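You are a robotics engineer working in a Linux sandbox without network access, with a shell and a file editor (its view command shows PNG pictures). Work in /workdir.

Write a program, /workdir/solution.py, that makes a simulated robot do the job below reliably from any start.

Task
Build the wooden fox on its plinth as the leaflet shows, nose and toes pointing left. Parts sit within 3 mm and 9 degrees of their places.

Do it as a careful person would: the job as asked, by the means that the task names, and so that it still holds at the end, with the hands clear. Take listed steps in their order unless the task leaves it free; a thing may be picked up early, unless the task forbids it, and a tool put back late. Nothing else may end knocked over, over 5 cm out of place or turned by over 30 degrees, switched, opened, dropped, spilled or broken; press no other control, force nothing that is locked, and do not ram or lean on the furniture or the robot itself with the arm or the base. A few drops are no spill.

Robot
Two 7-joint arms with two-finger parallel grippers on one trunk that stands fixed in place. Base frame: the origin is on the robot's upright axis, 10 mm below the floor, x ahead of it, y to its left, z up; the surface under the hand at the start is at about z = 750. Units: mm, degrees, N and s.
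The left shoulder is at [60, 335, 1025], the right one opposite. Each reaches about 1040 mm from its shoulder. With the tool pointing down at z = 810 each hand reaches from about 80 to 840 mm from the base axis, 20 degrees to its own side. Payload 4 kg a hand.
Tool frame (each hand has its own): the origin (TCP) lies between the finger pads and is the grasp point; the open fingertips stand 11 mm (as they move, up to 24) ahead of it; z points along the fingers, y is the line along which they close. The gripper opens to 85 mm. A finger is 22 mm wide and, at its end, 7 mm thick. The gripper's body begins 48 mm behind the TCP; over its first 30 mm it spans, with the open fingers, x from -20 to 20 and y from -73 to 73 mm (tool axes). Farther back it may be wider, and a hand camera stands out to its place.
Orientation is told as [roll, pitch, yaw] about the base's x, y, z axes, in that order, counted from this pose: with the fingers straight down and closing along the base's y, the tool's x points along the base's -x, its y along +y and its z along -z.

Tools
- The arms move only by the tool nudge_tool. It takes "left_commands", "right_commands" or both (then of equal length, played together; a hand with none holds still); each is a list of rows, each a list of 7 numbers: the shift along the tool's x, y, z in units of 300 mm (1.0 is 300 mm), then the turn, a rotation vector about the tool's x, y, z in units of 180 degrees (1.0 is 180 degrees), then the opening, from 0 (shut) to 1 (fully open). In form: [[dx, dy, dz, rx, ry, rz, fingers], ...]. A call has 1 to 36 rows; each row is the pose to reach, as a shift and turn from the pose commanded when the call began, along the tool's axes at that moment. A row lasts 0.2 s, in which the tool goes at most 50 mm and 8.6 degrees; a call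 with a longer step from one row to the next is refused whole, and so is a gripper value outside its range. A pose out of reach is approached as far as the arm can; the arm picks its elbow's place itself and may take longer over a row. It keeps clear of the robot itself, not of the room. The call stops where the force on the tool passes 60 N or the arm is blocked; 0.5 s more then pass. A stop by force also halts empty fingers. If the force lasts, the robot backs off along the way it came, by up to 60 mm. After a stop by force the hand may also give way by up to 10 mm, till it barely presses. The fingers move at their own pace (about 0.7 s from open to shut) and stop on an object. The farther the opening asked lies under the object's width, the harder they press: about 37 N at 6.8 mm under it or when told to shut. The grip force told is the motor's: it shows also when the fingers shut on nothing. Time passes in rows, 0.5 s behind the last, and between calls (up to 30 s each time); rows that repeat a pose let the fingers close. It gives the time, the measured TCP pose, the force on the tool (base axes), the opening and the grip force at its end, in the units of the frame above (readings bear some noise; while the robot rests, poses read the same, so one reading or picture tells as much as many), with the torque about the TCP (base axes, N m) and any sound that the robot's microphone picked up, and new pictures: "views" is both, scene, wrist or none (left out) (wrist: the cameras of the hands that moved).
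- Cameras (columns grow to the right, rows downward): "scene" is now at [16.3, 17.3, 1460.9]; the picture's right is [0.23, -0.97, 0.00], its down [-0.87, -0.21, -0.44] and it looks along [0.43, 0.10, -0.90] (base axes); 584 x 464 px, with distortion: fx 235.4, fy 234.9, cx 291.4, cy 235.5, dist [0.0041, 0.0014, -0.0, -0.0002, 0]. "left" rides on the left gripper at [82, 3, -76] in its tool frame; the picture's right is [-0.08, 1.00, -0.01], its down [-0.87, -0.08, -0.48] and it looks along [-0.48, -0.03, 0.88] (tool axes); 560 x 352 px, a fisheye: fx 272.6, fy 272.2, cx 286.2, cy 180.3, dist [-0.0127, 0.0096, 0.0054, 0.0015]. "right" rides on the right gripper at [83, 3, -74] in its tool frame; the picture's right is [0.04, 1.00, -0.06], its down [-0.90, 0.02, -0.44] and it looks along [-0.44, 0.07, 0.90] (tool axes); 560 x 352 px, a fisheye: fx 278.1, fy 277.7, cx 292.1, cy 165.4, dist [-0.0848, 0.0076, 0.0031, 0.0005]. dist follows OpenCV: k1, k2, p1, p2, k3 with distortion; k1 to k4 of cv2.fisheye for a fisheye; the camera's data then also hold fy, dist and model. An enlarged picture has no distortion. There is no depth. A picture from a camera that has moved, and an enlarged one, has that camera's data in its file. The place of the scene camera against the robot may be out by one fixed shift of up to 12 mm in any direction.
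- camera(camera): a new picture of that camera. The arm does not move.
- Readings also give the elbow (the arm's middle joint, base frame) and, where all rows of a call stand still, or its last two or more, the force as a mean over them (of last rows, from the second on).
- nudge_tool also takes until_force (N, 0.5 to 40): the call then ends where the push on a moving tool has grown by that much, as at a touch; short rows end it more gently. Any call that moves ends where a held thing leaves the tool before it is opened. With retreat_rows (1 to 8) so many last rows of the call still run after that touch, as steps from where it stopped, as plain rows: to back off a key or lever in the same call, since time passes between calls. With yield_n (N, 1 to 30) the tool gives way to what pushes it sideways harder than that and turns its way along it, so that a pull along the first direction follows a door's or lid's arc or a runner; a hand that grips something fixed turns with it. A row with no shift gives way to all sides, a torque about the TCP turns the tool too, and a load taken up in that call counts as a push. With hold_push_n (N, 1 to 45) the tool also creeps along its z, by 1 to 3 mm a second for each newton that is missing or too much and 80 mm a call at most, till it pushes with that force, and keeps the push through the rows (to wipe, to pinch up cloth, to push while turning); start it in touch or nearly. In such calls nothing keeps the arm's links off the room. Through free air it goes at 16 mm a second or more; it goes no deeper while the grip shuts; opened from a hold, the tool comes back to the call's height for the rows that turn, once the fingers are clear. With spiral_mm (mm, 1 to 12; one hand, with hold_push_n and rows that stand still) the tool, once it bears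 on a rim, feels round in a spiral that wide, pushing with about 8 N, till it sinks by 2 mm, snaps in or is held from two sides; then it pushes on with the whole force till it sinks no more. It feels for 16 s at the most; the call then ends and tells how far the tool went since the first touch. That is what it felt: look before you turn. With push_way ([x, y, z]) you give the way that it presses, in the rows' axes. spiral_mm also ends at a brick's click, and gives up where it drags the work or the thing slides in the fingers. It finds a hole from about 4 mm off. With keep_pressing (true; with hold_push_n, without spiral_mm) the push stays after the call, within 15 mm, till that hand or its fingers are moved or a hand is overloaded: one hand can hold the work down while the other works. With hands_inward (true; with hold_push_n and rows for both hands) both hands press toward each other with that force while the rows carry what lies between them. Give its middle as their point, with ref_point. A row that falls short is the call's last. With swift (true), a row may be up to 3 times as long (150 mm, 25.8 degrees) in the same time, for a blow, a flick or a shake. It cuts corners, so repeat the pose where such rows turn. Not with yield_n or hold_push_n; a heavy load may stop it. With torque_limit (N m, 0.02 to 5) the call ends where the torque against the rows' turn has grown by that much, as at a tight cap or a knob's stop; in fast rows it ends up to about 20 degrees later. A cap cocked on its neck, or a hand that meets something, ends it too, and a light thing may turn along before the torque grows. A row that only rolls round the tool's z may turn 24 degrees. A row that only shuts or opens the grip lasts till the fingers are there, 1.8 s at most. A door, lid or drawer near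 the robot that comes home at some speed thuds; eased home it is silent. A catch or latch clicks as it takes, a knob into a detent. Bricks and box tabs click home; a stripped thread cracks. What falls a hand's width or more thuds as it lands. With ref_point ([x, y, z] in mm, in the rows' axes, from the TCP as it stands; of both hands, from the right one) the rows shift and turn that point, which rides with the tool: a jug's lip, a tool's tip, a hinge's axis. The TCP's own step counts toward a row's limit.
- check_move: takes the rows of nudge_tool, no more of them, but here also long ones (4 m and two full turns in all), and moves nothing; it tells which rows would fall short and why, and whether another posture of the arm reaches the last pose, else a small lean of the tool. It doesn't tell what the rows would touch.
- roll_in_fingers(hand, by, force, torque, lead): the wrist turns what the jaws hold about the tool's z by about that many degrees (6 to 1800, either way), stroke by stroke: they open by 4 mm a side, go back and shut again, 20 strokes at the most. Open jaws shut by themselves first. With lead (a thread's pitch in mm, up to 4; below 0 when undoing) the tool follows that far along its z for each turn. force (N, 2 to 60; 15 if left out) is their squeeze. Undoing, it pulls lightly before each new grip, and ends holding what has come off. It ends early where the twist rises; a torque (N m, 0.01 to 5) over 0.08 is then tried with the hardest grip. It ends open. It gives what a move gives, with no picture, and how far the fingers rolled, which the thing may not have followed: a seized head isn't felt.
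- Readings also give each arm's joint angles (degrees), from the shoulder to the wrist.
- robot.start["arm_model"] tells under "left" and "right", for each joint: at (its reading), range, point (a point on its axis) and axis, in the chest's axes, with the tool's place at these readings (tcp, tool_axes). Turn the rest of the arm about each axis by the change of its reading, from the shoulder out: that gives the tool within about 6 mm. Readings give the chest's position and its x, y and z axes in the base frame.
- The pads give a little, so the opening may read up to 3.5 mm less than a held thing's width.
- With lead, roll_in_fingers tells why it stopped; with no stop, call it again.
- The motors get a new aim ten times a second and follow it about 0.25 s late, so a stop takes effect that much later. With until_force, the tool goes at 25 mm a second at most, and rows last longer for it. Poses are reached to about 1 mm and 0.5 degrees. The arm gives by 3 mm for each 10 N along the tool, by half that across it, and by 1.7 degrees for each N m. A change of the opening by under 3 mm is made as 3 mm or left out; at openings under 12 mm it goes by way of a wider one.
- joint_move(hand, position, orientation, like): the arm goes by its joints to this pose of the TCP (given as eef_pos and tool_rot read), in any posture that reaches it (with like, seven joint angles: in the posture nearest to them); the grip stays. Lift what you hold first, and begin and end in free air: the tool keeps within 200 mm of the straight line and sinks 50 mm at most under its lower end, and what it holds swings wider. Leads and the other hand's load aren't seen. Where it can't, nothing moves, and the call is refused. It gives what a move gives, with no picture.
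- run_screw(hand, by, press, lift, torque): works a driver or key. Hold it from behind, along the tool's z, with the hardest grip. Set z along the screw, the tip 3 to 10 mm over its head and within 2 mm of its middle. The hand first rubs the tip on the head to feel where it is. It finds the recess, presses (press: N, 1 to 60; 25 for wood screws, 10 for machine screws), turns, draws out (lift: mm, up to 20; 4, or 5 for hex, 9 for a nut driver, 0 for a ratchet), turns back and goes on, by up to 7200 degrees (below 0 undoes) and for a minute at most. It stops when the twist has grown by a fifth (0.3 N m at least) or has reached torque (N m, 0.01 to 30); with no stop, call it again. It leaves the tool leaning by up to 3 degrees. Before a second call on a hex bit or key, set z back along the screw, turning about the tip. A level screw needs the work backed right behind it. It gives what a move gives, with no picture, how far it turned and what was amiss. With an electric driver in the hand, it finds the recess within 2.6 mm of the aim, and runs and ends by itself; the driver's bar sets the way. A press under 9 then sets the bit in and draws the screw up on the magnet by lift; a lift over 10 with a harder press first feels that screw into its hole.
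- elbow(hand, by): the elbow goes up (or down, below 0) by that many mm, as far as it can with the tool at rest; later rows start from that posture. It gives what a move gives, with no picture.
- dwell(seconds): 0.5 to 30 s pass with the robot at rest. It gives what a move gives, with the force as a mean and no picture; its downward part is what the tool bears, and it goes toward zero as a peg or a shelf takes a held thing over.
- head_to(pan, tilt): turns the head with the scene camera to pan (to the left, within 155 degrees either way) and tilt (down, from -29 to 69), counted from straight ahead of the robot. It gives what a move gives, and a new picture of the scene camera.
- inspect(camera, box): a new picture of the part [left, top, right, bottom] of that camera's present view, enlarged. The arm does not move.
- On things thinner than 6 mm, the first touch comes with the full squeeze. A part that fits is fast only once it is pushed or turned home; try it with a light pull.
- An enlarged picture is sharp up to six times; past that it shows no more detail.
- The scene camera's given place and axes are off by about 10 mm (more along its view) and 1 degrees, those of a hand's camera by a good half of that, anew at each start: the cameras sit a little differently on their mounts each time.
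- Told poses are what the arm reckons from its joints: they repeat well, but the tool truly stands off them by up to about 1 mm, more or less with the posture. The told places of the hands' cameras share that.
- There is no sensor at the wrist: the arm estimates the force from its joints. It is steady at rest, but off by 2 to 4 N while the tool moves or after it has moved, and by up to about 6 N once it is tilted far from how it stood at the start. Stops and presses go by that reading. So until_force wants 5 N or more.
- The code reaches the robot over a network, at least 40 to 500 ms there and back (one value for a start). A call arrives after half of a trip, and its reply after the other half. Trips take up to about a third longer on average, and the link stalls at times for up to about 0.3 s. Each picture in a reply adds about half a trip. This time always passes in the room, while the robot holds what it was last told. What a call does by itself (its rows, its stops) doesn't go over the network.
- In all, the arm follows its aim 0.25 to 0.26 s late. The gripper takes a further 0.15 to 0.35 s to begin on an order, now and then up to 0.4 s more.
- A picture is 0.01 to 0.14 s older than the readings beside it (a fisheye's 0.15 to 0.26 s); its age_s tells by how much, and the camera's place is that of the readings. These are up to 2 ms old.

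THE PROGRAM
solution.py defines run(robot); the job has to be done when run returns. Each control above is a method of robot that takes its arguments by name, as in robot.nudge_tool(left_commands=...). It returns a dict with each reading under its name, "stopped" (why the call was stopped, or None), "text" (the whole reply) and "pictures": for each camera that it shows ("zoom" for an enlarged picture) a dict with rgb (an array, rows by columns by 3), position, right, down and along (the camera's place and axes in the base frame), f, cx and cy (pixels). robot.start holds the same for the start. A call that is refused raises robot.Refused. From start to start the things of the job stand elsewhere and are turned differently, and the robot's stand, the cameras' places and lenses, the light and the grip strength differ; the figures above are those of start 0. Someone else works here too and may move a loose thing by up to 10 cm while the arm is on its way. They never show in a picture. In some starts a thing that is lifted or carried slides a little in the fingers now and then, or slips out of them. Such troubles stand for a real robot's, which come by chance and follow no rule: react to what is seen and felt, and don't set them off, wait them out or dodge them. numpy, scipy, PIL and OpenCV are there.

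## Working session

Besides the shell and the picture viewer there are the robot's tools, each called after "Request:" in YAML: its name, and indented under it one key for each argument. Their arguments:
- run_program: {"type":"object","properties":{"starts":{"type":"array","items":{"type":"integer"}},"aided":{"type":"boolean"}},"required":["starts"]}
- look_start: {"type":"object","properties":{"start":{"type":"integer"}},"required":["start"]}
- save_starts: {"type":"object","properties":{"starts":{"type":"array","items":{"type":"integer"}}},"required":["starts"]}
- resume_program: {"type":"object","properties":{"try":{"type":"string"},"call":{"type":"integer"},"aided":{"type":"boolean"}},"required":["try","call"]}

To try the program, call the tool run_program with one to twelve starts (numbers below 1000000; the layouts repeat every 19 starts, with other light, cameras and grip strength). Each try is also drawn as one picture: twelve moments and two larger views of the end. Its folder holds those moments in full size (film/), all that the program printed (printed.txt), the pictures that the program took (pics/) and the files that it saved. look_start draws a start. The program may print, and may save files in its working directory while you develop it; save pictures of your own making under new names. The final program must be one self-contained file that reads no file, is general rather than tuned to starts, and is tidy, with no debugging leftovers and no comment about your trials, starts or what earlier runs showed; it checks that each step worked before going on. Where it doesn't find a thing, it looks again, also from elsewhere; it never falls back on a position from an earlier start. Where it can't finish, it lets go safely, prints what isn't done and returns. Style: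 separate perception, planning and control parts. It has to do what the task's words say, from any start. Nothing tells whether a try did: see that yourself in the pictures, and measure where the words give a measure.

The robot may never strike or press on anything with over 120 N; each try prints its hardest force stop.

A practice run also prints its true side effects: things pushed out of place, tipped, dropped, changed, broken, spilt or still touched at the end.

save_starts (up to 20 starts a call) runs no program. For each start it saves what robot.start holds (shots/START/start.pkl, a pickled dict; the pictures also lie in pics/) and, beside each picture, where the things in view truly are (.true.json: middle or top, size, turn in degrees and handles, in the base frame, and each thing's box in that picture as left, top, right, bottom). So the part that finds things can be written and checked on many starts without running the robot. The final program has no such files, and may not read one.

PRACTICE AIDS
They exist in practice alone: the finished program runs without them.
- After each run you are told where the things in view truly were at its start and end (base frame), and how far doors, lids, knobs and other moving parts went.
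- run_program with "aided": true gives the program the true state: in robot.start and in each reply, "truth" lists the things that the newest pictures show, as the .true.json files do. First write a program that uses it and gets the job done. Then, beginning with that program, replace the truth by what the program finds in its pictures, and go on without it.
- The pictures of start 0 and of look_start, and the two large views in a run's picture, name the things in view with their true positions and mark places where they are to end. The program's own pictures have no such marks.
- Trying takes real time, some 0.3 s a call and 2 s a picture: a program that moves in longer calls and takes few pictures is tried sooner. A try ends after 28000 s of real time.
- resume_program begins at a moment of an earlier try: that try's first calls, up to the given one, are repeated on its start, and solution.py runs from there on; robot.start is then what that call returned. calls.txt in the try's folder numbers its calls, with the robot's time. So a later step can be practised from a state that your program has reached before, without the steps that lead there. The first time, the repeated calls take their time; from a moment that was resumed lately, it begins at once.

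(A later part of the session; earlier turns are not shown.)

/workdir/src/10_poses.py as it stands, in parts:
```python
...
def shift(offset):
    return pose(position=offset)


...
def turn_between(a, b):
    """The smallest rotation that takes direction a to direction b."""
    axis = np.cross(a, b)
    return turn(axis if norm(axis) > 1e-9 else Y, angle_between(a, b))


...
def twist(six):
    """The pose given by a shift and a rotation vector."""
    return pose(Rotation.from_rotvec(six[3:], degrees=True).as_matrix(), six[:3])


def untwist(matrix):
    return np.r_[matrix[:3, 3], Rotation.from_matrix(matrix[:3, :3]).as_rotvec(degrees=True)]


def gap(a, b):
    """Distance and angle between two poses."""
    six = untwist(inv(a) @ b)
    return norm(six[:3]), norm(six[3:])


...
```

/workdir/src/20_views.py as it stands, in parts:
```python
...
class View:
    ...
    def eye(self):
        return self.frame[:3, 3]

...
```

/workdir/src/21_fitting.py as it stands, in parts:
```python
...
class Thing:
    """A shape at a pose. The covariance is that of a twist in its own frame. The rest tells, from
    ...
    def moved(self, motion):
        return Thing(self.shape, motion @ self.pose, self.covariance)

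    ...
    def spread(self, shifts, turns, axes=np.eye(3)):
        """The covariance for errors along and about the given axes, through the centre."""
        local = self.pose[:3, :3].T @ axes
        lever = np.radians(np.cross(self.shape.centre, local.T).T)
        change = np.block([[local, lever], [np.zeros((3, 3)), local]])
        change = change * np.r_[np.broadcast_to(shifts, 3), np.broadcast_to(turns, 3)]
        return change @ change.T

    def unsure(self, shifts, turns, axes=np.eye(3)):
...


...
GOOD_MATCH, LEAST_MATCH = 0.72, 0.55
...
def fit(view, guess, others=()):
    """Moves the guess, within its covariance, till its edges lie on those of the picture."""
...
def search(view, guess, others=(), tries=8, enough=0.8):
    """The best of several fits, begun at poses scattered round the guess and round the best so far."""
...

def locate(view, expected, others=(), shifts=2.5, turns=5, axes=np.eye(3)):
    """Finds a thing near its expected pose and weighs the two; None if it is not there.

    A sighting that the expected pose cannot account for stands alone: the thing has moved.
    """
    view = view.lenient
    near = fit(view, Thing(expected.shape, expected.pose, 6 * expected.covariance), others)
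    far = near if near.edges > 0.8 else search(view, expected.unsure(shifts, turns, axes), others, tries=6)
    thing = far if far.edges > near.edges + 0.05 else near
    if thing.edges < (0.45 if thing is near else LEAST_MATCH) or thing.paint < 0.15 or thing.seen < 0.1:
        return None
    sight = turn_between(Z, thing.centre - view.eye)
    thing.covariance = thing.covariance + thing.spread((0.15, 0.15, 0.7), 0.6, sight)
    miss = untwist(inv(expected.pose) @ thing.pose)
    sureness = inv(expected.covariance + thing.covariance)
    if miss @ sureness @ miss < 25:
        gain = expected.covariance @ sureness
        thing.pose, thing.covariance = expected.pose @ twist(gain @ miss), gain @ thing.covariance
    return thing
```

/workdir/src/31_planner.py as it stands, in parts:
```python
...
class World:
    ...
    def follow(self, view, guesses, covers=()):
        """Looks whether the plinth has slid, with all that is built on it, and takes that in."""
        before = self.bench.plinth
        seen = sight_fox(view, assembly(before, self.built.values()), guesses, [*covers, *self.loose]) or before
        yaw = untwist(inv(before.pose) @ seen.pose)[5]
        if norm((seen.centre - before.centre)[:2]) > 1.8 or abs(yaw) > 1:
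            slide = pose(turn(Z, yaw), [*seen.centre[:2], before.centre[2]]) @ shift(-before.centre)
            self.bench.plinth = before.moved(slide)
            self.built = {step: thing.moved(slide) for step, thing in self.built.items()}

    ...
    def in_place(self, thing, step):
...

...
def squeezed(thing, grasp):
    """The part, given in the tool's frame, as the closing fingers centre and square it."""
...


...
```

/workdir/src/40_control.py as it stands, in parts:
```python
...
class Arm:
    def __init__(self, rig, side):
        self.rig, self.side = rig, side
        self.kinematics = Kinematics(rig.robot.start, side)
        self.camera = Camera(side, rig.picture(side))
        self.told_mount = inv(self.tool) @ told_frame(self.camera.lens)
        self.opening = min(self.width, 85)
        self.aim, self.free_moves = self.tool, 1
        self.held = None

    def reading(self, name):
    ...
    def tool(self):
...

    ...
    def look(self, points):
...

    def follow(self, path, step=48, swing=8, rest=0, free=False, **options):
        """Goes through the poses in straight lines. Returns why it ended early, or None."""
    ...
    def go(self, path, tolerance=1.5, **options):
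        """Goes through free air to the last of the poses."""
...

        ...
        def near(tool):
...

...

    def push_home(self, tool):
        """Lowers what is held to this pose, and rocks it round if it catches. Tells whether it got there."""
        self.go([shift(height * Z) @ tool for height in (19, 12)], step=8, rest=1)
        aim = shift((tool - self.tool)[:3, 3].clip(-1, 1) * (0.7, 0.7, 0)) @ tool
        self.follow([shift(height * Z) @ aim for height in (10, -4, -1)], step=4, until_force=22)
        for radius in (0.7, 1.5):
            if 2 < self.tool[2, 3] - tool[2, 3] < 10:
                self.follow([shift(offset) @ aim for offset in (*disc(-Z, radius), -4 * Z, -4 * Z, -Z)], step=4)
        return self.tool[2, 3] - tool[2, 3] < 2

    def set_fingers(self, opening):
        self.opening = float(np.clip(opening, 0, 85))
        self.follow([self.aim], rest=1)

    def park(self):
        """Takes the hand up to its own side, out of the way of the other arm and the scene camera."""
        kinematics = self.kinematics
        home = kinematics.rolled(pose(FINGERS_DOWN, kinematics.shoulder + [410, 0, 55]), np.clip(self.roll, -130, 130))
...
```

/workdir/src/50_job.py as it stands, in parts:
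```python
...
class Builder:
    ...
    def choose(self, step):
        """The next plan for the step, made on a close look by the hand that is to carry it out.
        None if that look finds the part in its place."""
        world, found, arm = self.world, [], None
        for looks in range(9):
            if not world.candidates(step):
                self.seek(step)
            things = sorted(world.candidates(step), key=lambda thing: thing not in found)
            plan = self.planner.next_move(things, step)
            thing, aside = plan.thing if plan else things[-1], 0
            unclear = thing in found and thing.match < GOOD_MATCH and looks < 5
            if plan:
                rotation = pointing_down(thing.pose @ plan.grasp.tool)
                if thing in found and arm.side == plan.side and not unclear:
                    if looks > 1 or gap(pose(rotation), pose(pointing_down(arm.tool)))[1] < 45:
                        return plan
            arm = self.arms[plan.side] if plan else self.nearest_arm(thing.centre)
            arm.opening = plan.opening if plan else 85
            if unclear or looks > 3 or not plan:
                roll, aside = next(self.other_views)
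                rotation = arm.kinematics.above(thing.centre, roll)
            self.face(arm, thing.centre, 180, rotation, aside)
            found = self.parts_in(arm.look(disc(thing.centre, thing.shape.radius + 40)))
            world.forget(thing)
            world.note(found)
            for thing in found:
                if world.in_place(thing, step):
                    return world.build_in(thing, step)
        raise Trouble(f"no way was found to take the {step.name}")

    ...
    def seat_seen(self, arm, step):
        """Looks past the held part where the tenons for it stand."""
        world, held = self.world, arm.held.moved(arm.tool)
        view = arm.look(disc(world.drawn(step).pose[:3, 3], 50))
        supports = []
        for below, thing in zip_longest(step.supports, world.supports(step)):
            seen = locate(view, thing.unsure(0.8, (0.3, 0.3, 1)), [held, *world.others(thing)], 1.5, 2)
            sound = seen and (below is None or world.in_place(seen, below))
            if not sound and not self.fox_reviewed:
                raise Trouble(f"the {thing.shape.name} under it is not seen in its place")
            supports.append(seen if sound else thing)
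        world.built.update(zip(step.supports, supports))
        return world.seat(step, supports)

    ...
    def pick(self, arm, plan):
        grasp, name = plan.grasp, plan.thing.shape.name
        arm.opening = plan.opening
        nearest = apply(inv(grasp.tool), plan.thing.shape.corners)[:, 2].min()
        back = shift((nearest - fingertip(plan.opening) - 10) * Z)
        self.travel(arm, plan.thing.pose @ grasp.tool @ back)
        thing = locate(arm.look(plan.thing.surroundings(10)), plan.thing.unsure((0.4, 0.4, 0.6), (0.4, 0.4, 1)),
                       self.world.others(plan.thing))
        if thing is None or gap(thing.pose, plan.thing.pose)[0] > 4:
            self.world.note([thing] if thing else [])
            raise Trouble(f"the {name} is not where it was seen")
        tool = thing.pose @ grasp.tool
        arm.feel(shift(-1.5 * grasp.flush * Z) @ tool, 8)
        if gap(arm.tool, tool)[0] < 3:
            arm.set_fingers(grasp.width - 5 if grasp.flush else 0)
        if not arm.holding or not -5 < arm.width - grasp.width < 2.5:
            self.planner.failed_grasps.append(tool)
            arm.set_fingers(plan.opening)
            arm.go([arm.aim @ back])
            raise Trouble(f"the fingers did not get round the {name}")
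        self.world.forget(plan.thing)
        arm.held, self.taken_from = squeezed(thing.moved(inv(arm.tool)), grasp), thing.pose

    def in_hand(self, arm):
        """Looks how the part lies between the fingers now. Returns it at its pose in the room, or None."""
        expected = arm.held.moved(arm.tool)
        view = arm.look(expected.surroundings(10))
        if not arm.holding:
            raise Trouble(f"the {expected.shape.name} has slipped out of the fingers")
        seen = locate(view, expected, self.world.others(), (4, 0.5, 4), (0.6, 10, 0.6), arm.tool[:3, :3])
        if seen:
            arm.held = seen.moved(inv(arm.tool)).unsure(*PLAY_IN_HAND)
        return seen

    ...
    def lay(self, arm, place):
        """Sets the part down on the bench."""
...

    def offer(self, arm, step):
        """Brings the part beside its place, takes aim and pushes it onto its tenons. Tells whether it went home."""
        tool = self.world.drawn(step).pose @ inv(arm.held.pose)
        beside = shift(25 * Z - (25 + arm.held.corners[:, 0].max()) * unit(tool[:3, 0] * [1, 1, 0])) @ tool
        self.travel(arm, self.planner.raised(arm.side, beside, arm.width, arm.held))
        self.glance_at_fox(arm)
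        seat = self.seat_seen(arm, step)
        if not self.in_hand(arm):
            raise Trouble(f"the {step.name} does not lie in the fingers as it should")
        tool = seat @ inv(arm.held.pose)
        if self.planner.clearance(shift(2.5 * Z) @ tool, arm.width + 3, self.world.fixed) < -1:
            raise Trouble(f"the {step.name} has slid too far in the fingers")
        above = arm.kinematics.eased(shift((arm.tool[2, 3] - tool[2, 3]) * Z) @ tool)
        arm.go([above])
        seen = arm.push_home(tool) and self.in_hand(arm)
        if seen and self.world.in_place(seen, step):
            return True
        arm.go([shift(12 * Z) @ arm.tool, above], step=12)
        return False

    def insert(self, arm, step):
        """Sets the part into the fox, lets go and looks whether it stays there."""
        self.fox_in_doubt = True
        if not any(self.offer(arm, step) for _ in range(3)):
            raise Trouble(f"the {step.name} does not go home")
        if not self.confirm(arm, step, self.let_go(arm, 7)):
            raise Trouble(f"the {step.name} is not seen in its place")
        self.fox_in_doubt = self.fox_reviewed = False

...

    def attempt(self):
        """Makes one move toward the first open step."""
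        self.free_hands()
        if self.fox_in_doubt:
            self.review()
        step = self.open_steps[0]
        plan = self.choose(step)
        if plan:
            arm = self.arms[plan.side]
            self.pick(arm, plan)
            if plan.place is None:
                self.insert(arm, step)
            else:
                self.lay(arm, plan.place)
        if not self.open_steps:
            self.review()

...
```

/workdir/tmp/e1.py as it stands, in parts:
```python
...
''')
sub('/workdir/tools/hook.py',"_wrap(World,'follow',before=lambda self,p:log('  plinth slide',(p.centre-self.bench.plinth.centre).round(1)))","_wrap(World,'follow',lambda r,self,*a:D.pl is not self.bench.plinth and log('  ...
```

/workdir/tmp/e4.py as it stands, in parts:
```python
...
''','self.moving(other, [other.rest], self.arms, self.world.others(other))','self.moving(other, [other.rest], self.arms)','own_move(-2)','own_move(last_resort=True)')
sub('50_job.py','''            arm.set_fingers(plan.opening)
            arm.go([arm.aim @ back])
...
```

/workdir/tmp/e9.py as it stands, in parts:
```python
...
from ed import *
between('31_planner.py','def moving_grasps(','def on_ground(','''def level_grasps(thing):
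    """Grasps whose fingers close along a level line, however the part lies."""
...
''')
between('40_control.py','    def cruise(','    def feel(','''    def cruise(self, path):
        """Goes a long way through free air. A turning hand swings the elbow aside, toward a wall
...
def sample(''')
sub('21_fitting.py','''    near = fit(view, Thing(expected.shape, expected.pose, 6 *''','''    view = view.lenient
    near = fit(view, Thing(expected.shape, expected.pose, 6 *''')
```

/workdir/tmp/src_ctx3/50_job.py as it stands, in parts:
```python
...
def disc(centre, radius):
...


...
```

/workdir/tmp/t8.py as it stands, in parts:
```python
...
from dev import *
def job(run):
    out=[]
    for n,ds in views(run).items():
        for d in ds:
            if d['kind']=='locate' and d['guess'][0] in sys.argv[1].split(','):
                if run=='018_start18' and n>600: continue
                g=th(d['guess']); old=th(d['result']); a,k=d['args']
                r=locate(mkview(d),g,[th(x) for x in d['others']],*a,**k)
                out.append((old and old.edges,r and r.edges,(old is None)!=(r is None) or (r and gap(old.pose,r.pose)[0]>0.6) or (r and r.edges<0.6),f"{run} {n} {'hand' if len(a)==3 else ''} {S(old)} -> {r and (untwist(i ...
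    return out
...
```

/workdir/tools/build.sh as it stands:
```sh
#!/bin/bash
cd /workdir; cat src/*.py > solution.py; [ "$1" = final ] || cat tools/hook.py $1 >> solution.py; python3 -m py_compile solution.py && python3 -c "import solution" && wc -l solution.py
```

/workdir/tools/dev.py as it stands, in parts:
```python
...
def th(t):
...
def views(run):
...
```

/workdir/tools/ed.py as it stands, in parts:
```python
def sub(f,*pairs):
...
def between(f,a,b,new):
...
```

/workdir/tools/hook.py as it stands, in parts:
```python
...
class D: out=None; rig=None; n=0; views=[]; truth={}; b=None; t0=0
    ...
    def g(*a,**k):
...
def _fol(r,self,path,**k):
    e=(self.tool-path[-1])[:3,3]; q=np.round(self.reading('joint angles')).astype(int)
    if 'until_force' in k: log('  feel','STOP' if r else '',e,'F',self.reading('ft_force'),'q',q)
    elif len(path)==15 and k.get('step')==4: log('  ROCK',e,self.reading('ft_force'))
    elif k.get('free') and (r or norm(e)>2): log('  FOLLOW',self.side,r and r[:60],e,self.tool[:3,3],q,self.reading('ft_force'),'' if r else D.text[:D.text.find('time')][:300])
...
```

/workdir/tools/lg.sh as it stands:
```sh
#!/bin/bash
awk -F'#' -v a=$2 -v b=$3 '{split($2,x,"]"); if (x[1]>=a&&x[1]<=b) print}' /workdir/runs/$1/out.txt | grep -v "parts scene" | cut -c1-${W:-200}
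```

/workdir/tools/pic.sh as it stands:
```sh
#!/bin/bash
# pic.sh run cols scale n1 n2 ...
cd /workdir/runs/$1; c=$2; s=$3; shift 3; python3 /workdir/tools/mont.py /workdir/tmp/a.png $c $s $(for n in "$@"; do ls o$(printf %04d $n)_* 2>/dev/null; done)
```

```bash
cd /workdir && cat > tmp/t9.py <<'E'
import sys,glob,os; sys.path.insert(0,'tools')
from dev import *
from collections import defaultdict
st=defaultdict(list); big=[]
for run in sorted(sum((glob.glob('runs/'+a+'*') for a in sys.argv[1:]),[])):
    run=os.path.basename(run)
    for n,ds in views(run).items():
        for d in ds:
            if d['kind']=='locate' and len(d['args'][0])==3 and not (run=='018_start18' and n>470):
                r=th(d['result']); g=th(d['guess']); st[g.shape.name].append((r.edges if r else 0,run[1:3]+run[9:]+':'+str(n)))
                if r and (gap(r.pose,g.pose)[0]>1.5 or gap(r.pose,g.pose)[1]>3): big.append(f"{run} {n} {g.shape.name} {untwist(inv(g.pose)@r.pose).round(1)} {r.edges:.2f}")
for k,v in st.items(): print(k,len(v),round(np.median([x[0] for x in v]),2),' '.join(f'{e:.2f}@{w}' for e,w in sorted(v)[:3]))
print('\n'.join(big))
E
python3 tmp/t9.py 017 018; W=170 tools/lg.sh 018_start15 100 131 | grep -v "None\|plinth\|elbow"; W=170 tools/lg.sh 018_start15 540 558 | grep -v "elbow"
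```

```text
paw 107 0.71 0.00@1815:136 0.47@1815:109 0.47@1815:125
foreleg 46 0.7 0.60@1813:177 0.61@170:190 0.62@1813:173
thigh 44 0.72 0.51@186:264 0.57@186:260 0.62@1811:271
haunch 23 0.82 0.74@175:250 0.76@177:271 0.78@175:254
chest 22 0.83 0.78@177:297 0.80@1813:278 0.80@1815:342
back 20 0.81 0.71@1818:308 0.72@1815:364 0.73@1816:288
neck 21 0.8 0.72@1815:448 0.72@1818:338 0.73@177:344
head 20 0.78 0.62@175:340 0.66@177:360 0.68@1818:356
ear 44 0.74 0.65@179:373 0.65@1811:444 0.65@179:352
tail 20 0.73 0.56@175:417 0.56@1818:424 0.61@1816:394
tip 20 0.82 0.72@175:430 0.73@175:434 0.79@1816:414
017_start7 93 paw [ 2.6  0.   1.1  0.1 -6.2  0.1] 0.71
017_start7 297 chest [-1.1  0.   1.7  0.   1.5  0. ] 0.78
017_start7 321 back [-0.8  0.3 -1.5  0.1  0.3 -0. ] 0.77
017_start7 466 tail [-0.4 -0.  -1.5 -0.4 -0.1  0. ] 0.78
018_start13 69 paw [ 0.1 -0.2 -5.1 -0.2 -1.2 -0.1] 0.81
018_start13 214 thigh [-0.1 -0.4 -3.6 -0.2  0.7 -0.3] 0.70
018_start15 109 paw [-2.8  0.9  2.4 -0.7  0.1  0.9] 0.47
018_start15 114 paw [ 2.1 -0.5  0.4 -1.9 -4.6  0.4] 0.47
018_start16 130 paw [-1.   0.3 -5.4  0.1 -0.9  0.2] 0.78
018_start16 179 foreleg [-0.3  0.3 -1.6  0.   0.2  0.2] 0.69
018_start18 279 chest [-0.5  0.   3.4 -0.1  2.  -0. ] 0.85
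[159 187 #105]  locate paw@[592.3 6.8 805.2] yaw -84.1 tilt 0.4 m0.72 p0.89 s0.87 miss [ 0.25 -0.8 0.05 -0.01 -0.09 0.03]
[164 193 #108]  feel [ 0.1 -0.42 0.42] F [1.2, 0.9, -0.1] q [ 25 75 -59 41 62 90 36]
[164 193 #109]  locate paw@[588.6 52.3 766. ] yaw -83.0 tilt 0.7 m0.47 p0.89 s1.00 miss [-2.8 0.95 2.36 -0.74 0.07 0.87]
[168 200 #114]  locate paw@[592.2 1.8 804.7] yaw -83.8 tilt 5.1 m0.47 p0.85 s0.97 miss [ 2.15 -0.51 0.42 -1.89 -4.62 0.38]
[173 205 #117]  feel [0.39 0.14 4.33] F [-1.5, -2.1, 6.2] q [ 20 72 -60 51 62 83 30]
[177 212 #118]  ROCK [-0.01 0.14 3.83] [-0.7, -1.2, 5.8]
[180 220 #119]  ROCK [-0.01 0.14 3.83] [-1.0, -1.0, 5.8]
[186 229 #125]  locate paw@[591.4 6. 804.1] yaw -83.9 tilt 0.6 m0.47 p0.85 s1.00 miss [-0.02 -0.25 0.17 -0.05 -0.33 -0.01]
[191 234 #128]  feel [-0.18 -0.18 4.1 ] F [-1.4, -0.8, 6.4] q [ 33 61 -14 53 20 68 47]
[195 241 #129]  ROCK [0.02 0.12 3.9 ] [-1.5, -0.3, 5.9]
[198 248 #130]  ROCK [0.02 0.12 3.9 ] [-1.6, -0.4, 6.2]
[200 250 #131] TROUBLE the paw does not go home
[200 250 #131] STEP paw (80, 18)
[796 948 #540]  locate tail@[573.6 38.5 833.7] yaw -84.3 tilt 0.3 m0.83 p0.99 s0.90 miss [ 0.08 0.49 -0.2 -0.02 -0.17 0.01]
[797 951 #541]  fingers 38.3 38.4 0.1 F [0.1, -0.2, 2.3]
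[798 953 #543]  locate tail@[574.8 37.2 834.3] yaw -84.7 tilt 2.1 m0.56 p0.99 s1.00 miss [ 1.39 1.05 0.58 1.48 -1.43 -0.47]
[798 953 #543]  BUILT tail [ 1.27 1.85 -0.73 1.32 -1.67 -0.6 ]
[798 953 #543] STEP tip (100, 0)
[798 953 #543]  plan ('right', 'tip@[ 471.5 -289.7 745.6] yaw -15.9 tilt 0.1 m0.76 p1.00 s1.00', ([ 5., 0., 24., 0., 10., 0.]), (29.5), 44, None)
[811 960 #550]  parts right tip@[ 469.4 -289.2 745.7] yaw -17.1 tilt 0.2 m0.84 p0.93 s1.00
[811 961 #550]  plan ('right', 'tip@[ 469.4 -289.2 745.7] yaw -17.1 tilt 0.2 m0.84 p0.93 s1.00', ([ 5., 0., 24., 0., 10., 0.]), (29.5), 44, None)
[815 964 #553]  locate tip@[ 469.3 -289.3 745.6] yaw -16.9 tilt 0.2 m0.84 p0.95 s1.00 miss [-0.07 -0.12 -0.1 0.04 -0.02 0.18]
[818 966 #554]  feel [-0.42 0.41 0.65] F [0.8, 1.7, 1.4] q [ -3 44 -9 102 4 44 156]
[820 973 #555]  fingers 24.5 29.2 20.4 F [0.8, 3.3, 5.0]
[824 981 #557]  locate plinth@[564.4 123.5 745.7] yaw -84.4 tilt 0.1 m0.47 p1.00 s0.53 miss [-2.09 0.4 -0.11 0.04 0.08 -0.24]
[824 981 #557]  SLIDE [0. 2.1 0. ]
[824 981 #557]  locate tail@[573. 38.4 833.6] yaw -84.3 tilt 0.8 m0.82 p0.99 s0.89 miss [ 0.66 -1.67 -0.63 -0.71 1.12 0.69]
[824 983 #558]  locate tail@[573. 38.1 833.9] yaw -84.3 tilt 1.8 m0.88 p1.00 s0.89 miss [ 1.03 -1.76 -0.4 -0.14 0.29 0.66]
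[824 983 #558] TROUBLE the tail under it is not seen in its place
[824 983 #558] STEP tip (100, 0)
```

```bash
cd /workdir && tools/pic.sh 018_start15 4 0.55 105 109 114 125 136 543 540 558
```

```text
(no output)
```

View /workdir/tmp/a.png

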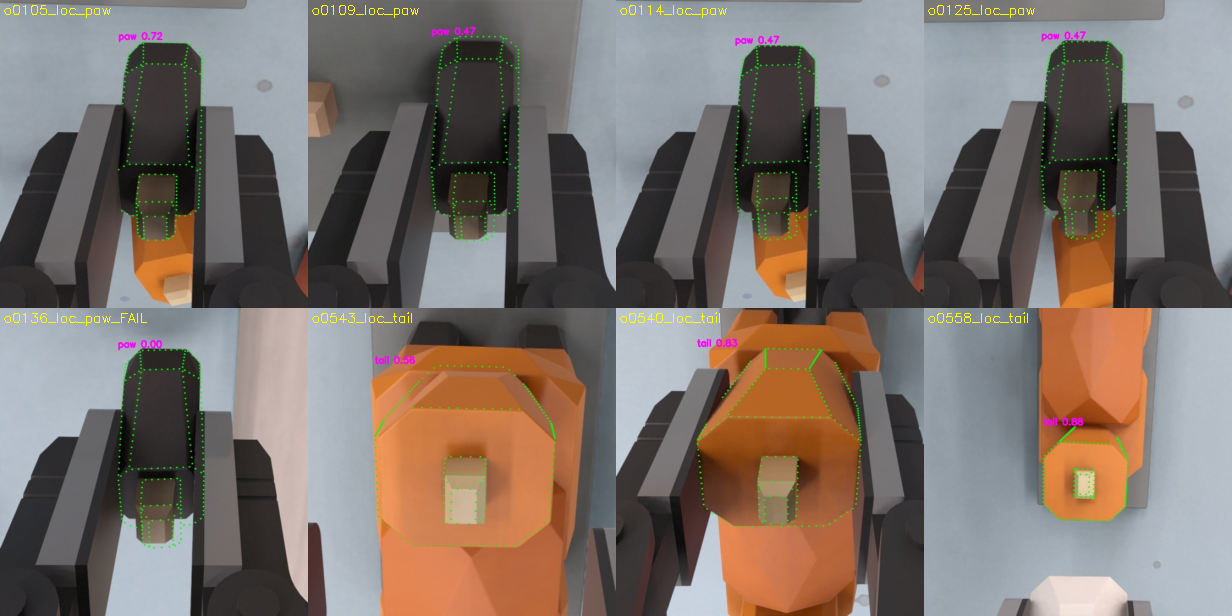

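```bash
cd /workdir && cat > tmp/e10.py <<'E'
import sys; sys.path.insert(0,'tools')
from ed import *
between('21_fitting.py','def locate(',None,'''def locate(view, expected, others=(), shifts=2.5, turns=5, axes=np.eye(3)):
    """Finds a thing near its expected pose and weighs the two; None if it is not there.

    A clear sighting that the expected pose cannot account for stands alone: the thing has moved.
    """
    view = view.lenient
    thing = max((fit(view, Thing(expected.shape, expected.pose, factor * expected.covariance), others)
                 for factor in (6, 1)), key=lambda near: near.edges)
    if thing.edges < 0.8:
        far = search(view, expected.unsure(shifts, turns, axes), others, tries=6)
        thing = far if far.edges > max(thing.edges + 0.05, LEAST_MATCH) else thing
    if thing.edges < 0.45 or thing.paint < 0.15 or thing.seen < 0.1:
        return None
    sight = turn_between(Z, thing.centre - view.eye)
    weakness = max(0.7 / thing.edges, 1) ** 4
    thing.covariance = weakness * (thing.covariance + thing.spread((0.15, 0.15, 0.7), 0.6, sight))
    miss = untwist(inv(expected.pose) @ thing.pose)
    sureness = inv(expected.covariance + thing.covariance)
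    if miss @ sureness @ miss > 25:
        return thing if thing.edges > LEAST_MATCH else None
    gain = expected.covariance @ sureness
    thing.pose, thing.covariance = expected.pose @ twist(gain @ miss), gain @ thing.covariance
    return thing
''')
sub('31_planner.py','[:2]) > 1.8 or abs(yaw) > 1:','[:2]) > 2.2 or abs(yaw) > 1.2:')
sub('40_control.py','''        self.held = None
''','''        self.held = self.grasp = None
''')
between('40_control.py','    def push_home(','    def set_fingers(','''    def push_home(self, tool):
        """Lowers what is held to this pose, and rocks it round if it catches. Tells whether it bears there."""
        def height():
            return self.tool[2, 3] - tool[2, 3]

        self.go([shift(above * Z) @ tool for above in (19, 12)], step=8, rest=1)
        aim = shift((tool - self.tool)[:3, 3].clip(-1, 1) * (0.7, 0.7, 0)) @ tool
        self.follow([shift(above * Z) @ aim for above in (10, -5)], step=4, until_force=22)
        for radius in (0.7, 1.5):
            if 2 < height() < 10:
                self.follow([shift(offset) @ aim for offset in (*disc(-Z, radius), -5 * Z)], step=4.5)
        home = -3.5 < height() < 2
        if home:
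            self.follow([shift(min(height() - 0.5, -1) * Z) @ aim])
        return home

''')
sub('50_job.py','''        arm.held, self.taken_from = squeezed(thing.moved(inv(arm.tool)), grasp), thing.pose
''','''        arm.held, arm.grasp, self.taken_from = squeezed(thing.moved(inv(arm.tool)), grasp), grasp, thing.pose
''','''        expected = arm.held.moved(arm.tool)
        view = arm.look(expected''','''        expected = squeezed(arm.held, arm.grasp).moved(arm.tool)
        view = arm.look(expected''',
'supports.append(seen if sound else thing)','supports.append(seen if sound or (seen and seen.match > GOOD_MATCH) else thing)',
'''    def offer(self, arm, step):
        """Brings the part beside its place, takes aim and pushes it onto its tenons. Tells whether it went home."""''','''    def offer(self, arm, step, by_feel):
        """Brings the part beside its place, takes aim and pushes it onto its tenons. Tells whether
        it went home; by feel, that need not show in the picture too."""''',
'''        seen = arm.push_home(tool) and self.in_hand(arm)
        if seen and self.world.in_place(seen, step):
            return True
''','''        if arm.push_home(tool):
            seen = self.in_hand(arm)
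            if self.world.in_place(seen, step) if seen else by_feel:
                return True
''','self.offer(arm, step) for _ in range(3)','self.offer(arm, step, by_feel) for by_feel in (False, True, True)',
'''            self.planner.failed_grasps.append(tool)
''','','''        if plan:
            arm = self.arms[plan.side]
            self.pick(arm, plan)
            if plan.place is None:
                self.insert(arm, step)
            else:
                self.lay(arm, plan.place)
''','''        if plan:
            self.carry_out(plan, step)
''','''    def attempt(self):''','''    def carry_out(self, plan, step):
        arm = self.arms[plan.side]
        try:
            self.pick(arm, plan)
            if plan.place is not None:
                return self.lay(arm, plan.place)
        except Trouble:
            self.planner.failed_grasps.append(plan.thing.pose @ plan.grasp.tool)
            raise
        return self.insert(arm, step)

    def attempt(self):''')
sub('/workdir/tools/hook.py',"len(path)==15 and k.get('step')==4","k.get('step')==4.5")
E
python3 tmp/e10.py; sed -i 's/>0.6) or (r and r.edges<0.6)/>0.8) or (r and r.edges<0.55)/' tmp/t8.py; OMP_NUM_THREADS=1 OPENBLAS_NUM_THREADS=1 python3 tmp/t8.py paw,tail,thigh,back,ear 018_start15 018_start6 | sed 's/@[^]]*\]//; s/array//; s/  */ /g'
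```

```text
018_start15 109 hand paw yaw -83.0 tilt 0.7 m0.47 p0.89 s1.00 -> (([ 0.1, -0. , 0.1, -0. , 0.2, -0. ]), 'm0.71 p0.90 s0.78')
018_start15 114 hand paw yaw -83.8 tilt 5.1 m0.47 p0.85 s0.97 -> (([ 0.5, -0.1, 0.4, -0.1, -0.7, 0. ]), 'm0.47 p0.85 s0.97')
018_start15 125 hand paw yaw -83.9 tilt 0.6 m0.47 p0.85 s1.00 -> (([-0. , -0.1, 0.1, -0. , -0.1, 0. ]), 'm0.48 p0.85 s1.00')
018_start15 136 hand None -> (([-0.1, 0. , -0.1, -0. , -0. , 0. ]), 'm0.47 p0.87 s1.00')
018_start15 367 None -> (([-0.4, -0.1, 0. , -0. , 0.1, -0.3]), 'm0.81 p1.00 s1.00')
018_start15 446 None -> (([-0.8, -0.3, 0.1, 0.4, 0.1, 0. ]), 'm0.66 p1.00 s0.51')
018_start15 543 tail yaw -84.7 tilt 2.1 m0.56 p0.99 s1.00 -> (([-0.2, -0.3, -0.3, -0.1, -0.3, 0.1]), 'm0.90 p0.99 s0.89')
018_start6 476 None -> (([-0.7, -0.8, 0. , -0.2, -0.1, -0.3]), 'm0.77 p1.00 s0.95')
[[0.6 0.66]
 [0.73 0.74]
 [0.82 0.82]]
```

```bash
cd /workdir && tools/build.sh
```

```text
2068 solution.py
```

Request:
run_program:
  starts: [13,18,2,4,10,12,14,17]

```text
start 13: the program ran to its end; ended at 1028 s after 615 calls; force stops 0; side effects: none; picture: runs/019_start13/film.png
truly, at the start (base frame, mm): black paw middle [522.0, -115.0, 767.0], turned -42.0 degrees; black paw middle [577.0, 123.0, 767.0], turned -8.0 degrees; black paw middle [518.0, -233.0, 767.0], turned 9.0 degrees; black paw middle [414.0, -57.0, 767.0], turned 18.0 degrees; foreleg block middle [414.0, 113.0, 769.0], turned 132.0 degrees; foreleg block middle [413.0, 373.0, 769.0], turned 92.0 degrees; thigh block middle [631.0, -282.0, 769.0], turned -31.0 degrees; thigh block middle [518.0, 146.0, 769.0], turned -35.0 degrees; chest block middle [544.0, 343.0, 767.0], turned -63.0 degrees; haunch block middle [640.0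, 362.0, 767.0], turned -166.0 degrees; back block middle [730.0, 188.0, 760.0], turned -116.0 degrees; neck block middle [613.0, 429.0, 758.0], turned 5.0 degrees; fox head middle [509.0, -304.0, 769.0], turned 112.0 degrees; fox ear middle [453.0, 319.0, 767.0], turned 177.0 degrees; fox ear middle [437.0, -324.0, 767.0], turned -75.0 degrees; tail block middle [572.0, -177.0, 774.0], turned -145.0 degrees
truly, at the end (base frame, mm): black paw middle [610.0, 56.0, 786.0], turned -94.0 degrees; black paw middle [570.0, -18.0, 786.0], turned -94.0 degrees; black paw middle [575.0, 58.0, 786.0], turned -94.0 degrees; black paw middle [604.0, -20.0, 786.0], turned -94.0 degrees; foreleg block middle [610.0, 51.0, 811.0], turned 85.0 degrees; foreleg block middle [575.0, 54.0, 811.0], turned 86.0 degrees; thigh block middle [570.0, -20.0, 811.0], turned -94.0 degrees; thigh block middle [604.0, -23.0, 811.0], turned -94.0 degrees; chest block middle [592.0, 46.0, 835.0], turned -95.0 degrees; haunch block middle [588.0, -19.0, 835.0], turned -94.0 degrees; back block middle [590.0, 12.0, 852.0], turned -94.0 degrees; neck block middle [594.0, 64.0, 858.0], turned -94.0 degrees; fox head middle [595.0, 79.0, 883.0], turned -93.0 degrees; fox ear middle [581.0, 67.0, 908.0], turned -94.0 degrees; fox ear middle [606.0, 66.0, 908.0], turned 87.0 degrees; tail block middle [586.0, -39.0, 866.0], turned -94.0 degrees
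built 17 t 1027.7 wall 1060

start 18: the program ran to its end; ended at 2 s after 3 calls; force stops 0; side effects: none; picture: runs/019_start18/film.png
truly, at the start (base frame, mm): black paw middle [408.0, 287.0, 755.0], turned 155.0 degrees; black paw middle [424.0, 2.0, 755.0], turned -105.0 degrees; black paw middle [428.0, 83.0, 755.0], turned 171.0 degrees; black paw middle [487.0, -463.0, 737.0], turned -89.0 degrees; foreleg block middle [579.0, 310.0, 757.0], turned -118.0 degrees; foreleg block middle [404.0, 223.0, 757.0], turned 147.0 degrees; thigh block middle [496.0, -366.0, 757.0], turned 172.0 degrees; thigh block middle [468.0, -55.0, 757.0], turned 62.0 degrees; chest block middle [532.0, 171.0, 755.0], turned 163.0 degrees; haunch block middle [676.0, 336.0, 755.0], turned 30.0 degrees; back block middle [676.0, 245.0, 749.0], turned 40.0 degrees; neck block middle [568.0, 389.0, 746.0], turned 45.0 degrees; fox head middle [581.0, -306.0, 757.0], turned -138.0 degrees; fox ear middle [383.0, 177.0, 746.0], turned 90.0 degrees; fox ear middle [638.0, -391.0, 755.0], turned 142.0 degrees; tail block middle [657.0, -226.0, 763.0], turned -178.0 degrees
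truly, at the end (base frame, mm): black paw middle [408.0, 287.0, 755.0], turned 155.0 degrees; black paw middle [424.0, 2.0, 755.0], turned -105.0 degrees; black paw middle [428.0, 83.0, 755.0], turned 171.0 degrees; black paw middle [487.0, -463.0, 737.0], turned -89.0 degrees; foreleg block middle [579.0, 310.0, 757.0], turned -118.0 degrees; foreleg block middle [404.0, 223.0, 757.0], turned 147.0 degrees; thigh block middle [496.0, -366.0, 757.0], turned 172.0 degrees; thigh block middle [468.0, -55.0, 757.0], turned 62.0 degrees; chest block middle [532.0, 171.0, 755.0], turned 163.0 degrees; haunch block middle [676.0, 336.0, 755.0], turned 30.0 degrees; back block middle [676.0, 245.0, 749.0], turned 40.0 degrees; neck block middle [568.0, 389.0, 746.0], turned 45.0 degrees; fox head middle [581.0, -306.0, 757.0], turned -138.0 degrees; fox ear middle [383.0, 177.0, 746.0], turned 90.0 degrees; fox ear middle [638.0, -391.0, 755.0], turned 142.0 degrees; tail block middle [657.0, -226.0, 763.0], turned -178.0 degrees
built EXC  if control=='elbow': log('   elbow',k['hand'],D.el[k['hand']],'->',r[k['hand']+'_elbow'])
                                                  ^^^^
AttributeError: type object 'D' has no attribute 'el'

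built None t 1.8 wall 2

start 2: the program ran to its end; ended at 3 s after 3 calls; force stops 0; side effects: none; picture: runs/019_start2/film.png
truly, at the start (base frame, mm): black paw middle [483.0, 142.0, 757.0], turned -128.0 degrees; black paw middle [362.0, 391.0, 757.0], turned 3.0 degrees; black paw middle [329.0, -50.0, 757.0], turned -169.0 degrees; black paw middle [464.0, -222.0, 757.0], turned -35.0 degrees; foreleg block middle [390.0, 168.0, 759.0], turned -36.0 degrees; foreleg block middle [512.0, -135.0, 759.0], turned 83.0 degrees; thigh block middle [514.0, -225.0, 759.0], turned -1.0 degrees; thigh block middle [468.0, -128.0, 759.0], turned -50.0 degrees; chest block middle [350.0, 87.0, 757.0], turned 75.0 degrees; haunch block middle [566.0, 376.0, 757.0], turned -107.0 degrees; back block middle [536.0, 233.0, 750.0], turned 55.0 degrees; neck block middle [311.0, 363.0, 757.0], turned 1.0 degrees; fox head middle [635.0, -302.0, 759.0], turned -125.0 degrees; fox ear middle [408.0, 312.0, 757.0], turned 154.0 degrees; fox ear middle [438.0, -266.0, 757.0], turned -164.0 degrees; tail block middle [560.0, -188.0, 766.0], turned -37.0 degrees
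truly, at the end (base frame, mm): black paw middle [483.0, 142.0, 757.0], turned -128.0 degrees; black paw middle [362.0, 391.0, 757.0], turned 3.0 degrees; black paw middle [329.0, -50.0, 757.0], turned -169.0 degrees; black paw middle [464.0, -222.0, 757.0], turned -35.0 degrees; foreleg block middle [390.0, 168.0, 759.0], turned -36.0 degrees; foreleg block middle [512.0, -135.0, 759.0], turned 83.0 degrees; thigh block middle [514.0, -225.0, 759.0], turned -1.0 degrees; thigh block middle [468.0, -128.0, 759.0], turned -50.0 degrees; chest block middle [350.0, 87.0, 757.0], turned 75.0 degrees; haunch block middle [566.0, 376.0, 757.0], turned -107.0 degrees; back block middle [536.0, 233.0, 750.0], turned 55.0 degrees; neck block middle [311.0, 363.0, 757.0], turned 1.0 degrees; fox head middle [635.0, -302.0, 759.0], turned -125.0 degrees; fox ear middle [408.0, 312.0, 757.0], turned 154.0 degrees; fox ear middle [438.0, -266.0, 757.0], turned -164.0 degrees; tail block middle [560.0, -188.0, 766.0], turned -37.0 degrees
built EXC  if control=='elbow': log('   elbow',k['hand'],D.el[k['hand']],'->',r[k['hand']+'_elbow'])
                                                  ^^^^
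AttributeError: type object 'D' has no attribute 'el'

built None t 2.5 wall 3

start 4: the program ran to its end; ended at 2 s after 3 calls; force stops 0; side effects: none; picture: runs/019_start4/film.png
truly, at the start (base frame, mm): black paw middle [425.0, 350.0, 756.0], turned 150.0 degrees; black paw middle [403.0, 424.0, 756.0], turned -104.0 degrees; black paw middle [431.0, -54.0, 756.0], turned 138.0 degrees; black paw middle [388.0, -28.0, 756.0], turned -166.0 degrees; foreleg block middle [483.0, 421.0, 758.0], turned 49.0 degrees; foreleg block middle [428.0, 302.0, 758.0], turned -107.0 degrees; thigh block middle [565.0, -269.0, 758.0], turned 32.0 degrees; thigh block middle [431.0, -231.0, 758.0], turned -105.0 degrees; chest block middle [377.0, 190.0, 755.0], turned -87.0 degrees; haunch block middle [576.0, -341.0, 756.0], turned 138.0 degrees; back block middle [647.0, 218.0, 750.0], turned -66.0 degrees; neck block middle [496.0, 359.0, 756.0], turned -137.0 degrees; fox head middle [645.0, 376.0, 758.0], turned -130.0 degrees; fox ear middle [428.0, 76.0, 756.0], turned 112.0 degrees; fox ear middle [501.0, -331.0, 756.0], turned 108.0 degrees; tail block middle [583.0, -165.0, 764.0], turned -123.0 degrees
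truly, at the end (base frame, mm): black paw middle [425.0, 350.0, 756.0], turned 150.0 degrees; black paw middle [403.0, 424.0, 756.0], turned -104.0 degrees; black paw middle [431.0, -54.0, 756.0], turned 138.0 degrees; black paw middle [388.0, -28.0, 756.0], turned -166.0 degrees; foreleg block middle [483.0, 421.0, 758.0], turned 49.0 degrees; foreleg block middle [428.0, 302.0, 758.0], turned -107.0 degrees; thigh block middle [565.0, -269.0, 758.0], turned 32.0 degrees; thigh block middle [431.0, -231.0, 758.0], turned -105.0 degrees; chest block middle [377.0, 190.0, 755.0], turned -87.0 degrees; haunch block middle [576.0, -341.0, 756.0], turned 138.0 degrees; back block middle [647.0, 218.0, 750.0], turned -66.0 degrees; neck block middle [496.0, 359.0, 756.0], turned -137.0 degrees; fox head middle [645.0, 376.0, 758.0], turned -130.0 degrees; fox ear middle [428.0, 76.0, 756.0], turned 112.0 degrees; fox ear middle [501.0, -331.0, 756.0], turned 108.0 degrees; tail block middle [583.0, -165.0, 764.0], turned -123.0 degrees
built EXC  if control=='elbow': log('   elbow',k['hand'],D.el[k['hand']],'->',r[k['hand']+'_elbow'])
                                                  ^^^^
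AttributeError: type object 'D' has no attribute 'el'

built None t 1.8 wall 2

start 10: the program ran to its end; ended at 3 s after 3 calls; force stops 0; side effects: none; picture: runs/019_start10/film.png
truly, at the start (base frame, mm): black paw middle [420.0, -273.0, 768.0], turned -23.0 degrees; black paw middle [390.0, 251.0, 768.0], turned -163.0 degrees; black paw middle [338.0, -412.0, 768.0], turned -88.0 degrees; black paw middle [390.0, -189.0, 768.0], turned 137.0 degrees; foreleg block middle [383.0, 115.0, 771.0], turned 32.0 degrees; foreleg block middle [438.0, 84.0, 771.0], turned 5.0 degrees; thigh block middle [596.0, -430.0, 771.0], turned -97.0 degrees; thigh block middle [405.0, -344.0, 771.0], turned -175.0 degrees; chest block middle [467.0, -399.0, 768.0], turned 128.0 degrees; haunch block middle [387.0, -118.0, 768.0], turned 0.0 degrees; back block middle [621.0, 145.0, 762.0], turned 0.0 degrees; neck block middle [531.0, 266.0, 768.0], turned -112.0 degrees; fox head middle [667.0, -79.0, 771.0], turned -121.0 degrees; fox ear middle [394.0, -28.0, 768.0], turned -28.0 degrees; fox ear middle [339.0, -477.0, 768.0], turned -158.0 degrees; tail block middle [569.0, -299.0, 777.0], turned -77.0 degrees
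truly, at the end (base frame, mm): black paw middle [420.0, -273.0, 768.0], turned -23.0 degrees; black paw middle [390.0, 251.0, 768.0], turned -163.0 degrees; black paw middle [338.0, -412.0, 768.0], turned -88.0 degrees; black paw middle [390.0, -189.0, 768.0], turned 137.0 degrees; foreleg block middle [383.0, 115.0, 771.0], turned 32.0 degrees; foreleg block middle [438.0, 84.0, 771.0], turned 5.0 degrees; thigh block middle [596.0, -430.0, 771.0], turned -97.0 degrees; thigh block middle [405.0, -344.0, 771.0], turned -175.0 degrees; chest block middle [467.0, -399.0, 768.0], turned 128.0 degrees; haunch block middle [387.0, -118.0, 768.0], turned 0.0 degrees; back block middle [621.0, 145.0, 762.0], turned 0.0 degrees; neck block middle [531.0, 266.0, 768.0], turned -112.0 degrees; fox head middle [667.0, -79.0, 771.0], turned -121.0 degrees; fox ear middle [394.0, -28.0, 768.0], turned -28.0 degrees; fox ear middle [339.0, -477.0, 768.0], turned -158.0 degrees; tail block middle [569.0, -299.0, 777.0], turned -77.0 degrees
built EXC  if control=='elbow': log('   elbow',k['hand'],D.el[k['hand']],'->',r[k['hand']+'_elbow'])
                                                  ^^^^
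AttributeError: type object 'D' has no attribute 'el'

built None t 2.9 wall 3

start 12: the program ran to its end; ended at 2 s after 3 calls; force stops 0; side effects: none; picture: runs/019_start12/film.png
truly, at the start (base frame, mm): black paw middle [429.0, 351.0, 755.0], turned 87.0 degrees; black paw middle [471.0, 82.0, 755.0], turned -45.0 degrees; black paw middle [480.0, -397.0, 755.0], turned -126.0 degrees; black paw middle [458.0, -92.0, 755.0], turned 159.0 degrees; foreleg block middle [433.0, -17.0, 757.0], turned -52.0 degrees; foreleg block middle [520.0, 375.0, 757.0], turned -124.0 degrees; thigh block middle [675.0, -334.0, 757.0], turned -61.0 degrees; thigh block middle [468.0, -29.0, 757.0], turned -92.0 degrees; chest block middle [503.0, 291.0, 755.0], turned 45.0 degrees; haunch block middle [737.0, 129.0, 755.0], turned -14.0 degrees; back block middle [716.0, -35.0, 749.0], turned 129.0 degrees; neck block middle [615.0, -193.0, 755.0], turned -33.0 degrees; fox head middle [570.0, -314.0, 757.0], turned 158.0 degrees; fox ear middle [628.0, 363.0, 755.0], turned -25.0 degrees; fox ear middle [442.0, -276.0, 755.0], turned -65.0 degrees; tail block middle [452.0, 201.0, 763.0], turned -118.0 degrees
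truly, at the end (base frame, mm): black paw middle [429.0, 351.0, 755.0], turned 87.0 degrees; black paw middle [471.0, 82.0, 755.0], turned -45.0 degrees; black paw middle [480.0, -397.0, 755.0], turned -126.0 degrees; black paw middle [458.0, -92.0, 755.0], turned 159.0 degrees; foreleg block middle [433.0, -17.0, 757.0], turned -52.0 degrees; foreleg block middle [520.0, 375.0, 757.0], turned -124.0 degrees; thigh block middle [675.0, -334.0, 757.0], turned -61.0 degrees; thigh block middle [468.0, -29.0, 757.0], turned -92.0 degrees; chest block middle [503.0, 291.0, 755.0], turned 45.0 degrees; haunch block middle [737.0, 129.0, 755.0], turned -14.0 degrees; back block middle [716.0, -35.0, 749.0], turned 129.0 degrees; neck block middle [615.0, -193.0, 755.0], turned -33.0 degrees; fox head middle [570.0, -314.0, 757.0], turned 158.0 degrees; fox ear middle [628.0, 363.0, 755.0], turned -25.0 degrees; fox ear middle [442.0, -276.0, 755.0], turned -65.0 degrees; tail block middle [452.0, 201.0, 763.0], turned -118.0 degrees
built EXC  if control=='elbow': log('   elbow',k['hand'],D.el[k['hand']],'->',r[k['hand']+'_elbow'])
                                                  ^^^^
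AttributeError: type object 'D' has no attribute 'el'

built None t 2.3 wall 2

start 14: the program ran to its end; ended at 1 s after 3 calls; force stops 0; side effects: none; picture: runs/019_start14/film.png
truly, at the start (base frame, mm): black paw middle [417.0, 238.0, 770.0], turned 56.0 degrees; black paw middle [581.0, 428.0, 770.0], turned -109.0 degrees; black paw middle [422.0, -272.0, 770.0], turned -24.0 degrees; black paw middle [437.0, -95.0, 770.0], turned -120.0 degrees; foreleg block middle [630.0, 479.0, 764.0], turned -15.0 degrees; foreleg block middle [572.0, 187.0, 772.0], turned 107.0 degrees; thigh block middle [478.0, -296.0, 772.0], turned -140.0 degrees; thigh block middle [556.0, -133.0, 772.0], turned 75.0 degrees; chest block middle [497.0, 171.0, 770.0], turned 122.0 degrees; haunch block middle [608.0, -305.0, 770.0], turned -94.0 degrees; back block middle [635.0, 237.0, 763.0], turned 104.0 degrees; neck block middle [515.0, 426.0, 770.0], turned 28.0 degrees; fox head middle [741.0, 298.0, 772.0], turned 172.0 degrees; fox ear middle [514.0, 237.0, 770.0], turned 5.0 degrees; fox ear middle [527.0, -192.0, 770.0], turned 110.0 degrees; tail block middle [629.0, -126.0, 779.0], turned -86.0 degrees
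truly, at the end (base frame, mm): black paw middle [417.0, 238.0, 770.0], turned 56.0 degrees; black paw middle [581.0, 428.0, 770.0], turned -109.0 degrees; black paw middle [422.0, -272.0, 770.0], turned -24.0 degrees; black paw middle [437.0, -95.0, 770.0], turned -120.0 degrees; foreleg block middle [630.0, 479.0, 764.0], turned -15.0 degrees; foreleg block middle [572.0, 187.0, 772.0], turned 107.0 degrees; thigh block middle [478.0, -296.0, 772.0], turned -140.0 degrees; thigh block middle [556.0, -133.0, 772.0], turned 75.0 degrees; chest block middle [497.0, 171.0, 770.0], turned 122.0 degrees; haunch block middle [608.0, -305.0, 770.0], turned -94.0 degrees; back block middle [635.0, 237.0, 763.0], turned 104.0 degrees; neck block middle [515.0, 426.0, 770.0], turned 28.0 degrees; fox head middle [741.0, 298.0, 772.0], turned 172.0 degrees; fox ear middle [514.0, 237.0, 770.0], turned 5.0 degrees; fox ear middle [527.0, -192.0, 770.0], turned 110.0 degrees; tail block middle [629.0, -126.0, 779.0], turned -86.0 degrees
built EXC  if control=='elbow': log('   elbow',k['hand'],D.el[k['hand']],'->',r[k['hand']+'_elbow'])
                                                  ^^^^
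AttributeError: type object 'D' has no attribute 'el'

built None t 1.2 wall 2

start 17: the program ran to its end; ended at 3 s after 3 calls; force stops 0; side effects: none; picture: runs/019_start17/film.png
truly, at the start (base frame, mm): black paw middle [264.0, 127.0, 763.0], turned -82.0 degrees; black paw middle [371.0, 250.0, 763.0], turned -175.0 degrees; black paw middle [438.0, -292.0, 763.0], turned -105.0 degrees; black paw middle [319.0, -27.0, 763.0], turned 71.0 degrees; foreleg block middle [263.0, 376.0, 765.0], turned -35.0 degrees; foreleg block middle [346.0, 471.0, 765.0], turned 71.0 degrees; thigh block middle [459.0, -213.0, 765.0], turned 160.0 degrees; thigh block middle [332.0, -284.0, 765.0], turned 177.0 degrees; chest block middle [479.0, 474.0, 763.0], turned 0.0 degrees; haunch block middle [305.0, 197.0, 763.0], turned -128.0 degrees; back block middle [522.0, 269.0, 757.0], turned -55.0 degrees; neck block middle [463.0, -75.0, 763.0], turned -47.0 degrees; fox head middle [548.0, -212.0, 765.0], turned -104.0 degrees; fox ear middle [381.0, 346.0, 763.0], turned 91.0 degrees; fox ear middle [353.0, -231.0, 763.0], turned -117.0 degrees; tail block middle [318.0, 396.0, 771.0], turned 165.0 degrees
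truly, at the end (base frame, mm): black paw middle [264.0, 127.0, 763.0], turned -82.0 degrees; black paw middle [371.0, 250.0, 763.0], turned -175.0 degrees; black paw middle [438.0, -292.0, 763.0], turned -105.0 degrees; black paw middle [319.0, -27.0, 763.0], turned 71.0 degrees; foreleg block middle [263.0, 376.0, 765.0], turned -35.0 degrees; foreleg block middle [346.0, 471.0, 765.0], turned 71.0 degrees; thigh block middle [459.0, -213.0, 765.0], turned 160.0 degrees; thigh block middle [332.0, -284.0, 765.0], turned 177.0 degrees; chest block middle [479.0, 474.0, 763.0], turned 0.0 degrees; haunch block middle [305.0, 197.0, 763.0], turned -128.0 degrees; back block middle [522.0, 269.0, 757.0], turned -55.0 degrees; neck block middle [463.0, -75.0, 763.0], turned -47.0 degrees; fox head middle [548.0, -212.0, 765.0], turned -104.0 degrees; fox ear middle [381.0, 346.0, 763.0], turned 91.0 degrees; fox ear middle [353.0, -231.0, 763.0], turned -117.0 degrees; tail block middle [318.0, 396.0, 771.0], turned 165.0 degrees
built EXC  if control=='elbow': log('   elbow',k['hand'],D.el[k['hand']],'->',r[k['hand']+'_elbow'])
                                                  ^^^^
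AttributeError: type object 'D' has no attribute 'el'

built None t 2.8 wall 3
```

```bash
cd /workdir && tools/sum.sh runs/019*
```

```text
== 019_start10  scene  rocks 0 steps 0 looks 0 reviews 0 elbows 0 [3 3 #3] END
1  type object 'D' has no attribute 'el'  AttributeError:
== 019_start12  scene  rocks 0 steps 0 looks 0 reviews 0 elbows 0 [2 2 #3] END
1  type object 'D' has no attribute 'el'  AttributeError:
== 019_start13 0.9592 res 0.53 scene m0.70 rocks 1 steps 21 looks 25 reviews 2 elbows 61 [1028 1060 #615] END
1  the left arm : : the held thing left the tool  #168
== 019_start14  scene  rocks 0 steps 0 looks 0 reviews 0 elbows 0 [1 2 #3] END
1  type object 'D' has no attribute 'el'  AttributeError:
== 019_start17  scene  rocks 0 steps 0 looks 0 reviews 0 elbows 0 [3 3 #3] END
1  type object 'D' has no attribute 'el'  AttributeError:
== 019_start18  scene  rocks 0 steps 0 looks 0 reviews 0 elbows 0 [2 2 #3] END
1  type object 'D' has no attribute 'el'  AttributeError:
== 019_start2  scene  rocks 0 steps 0 looks 0 reviews 0 elbows 0 [2 3 #3] END
1  type object 'D' has no attribute 'el'  AttributeError:
== 019_start4  scene  rocks 0 steps 0 looks 0 reviews 0 elbows 0 [2 2 #3] END
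1  type object 'D' has no attribute 'el'  AttributeError:
```

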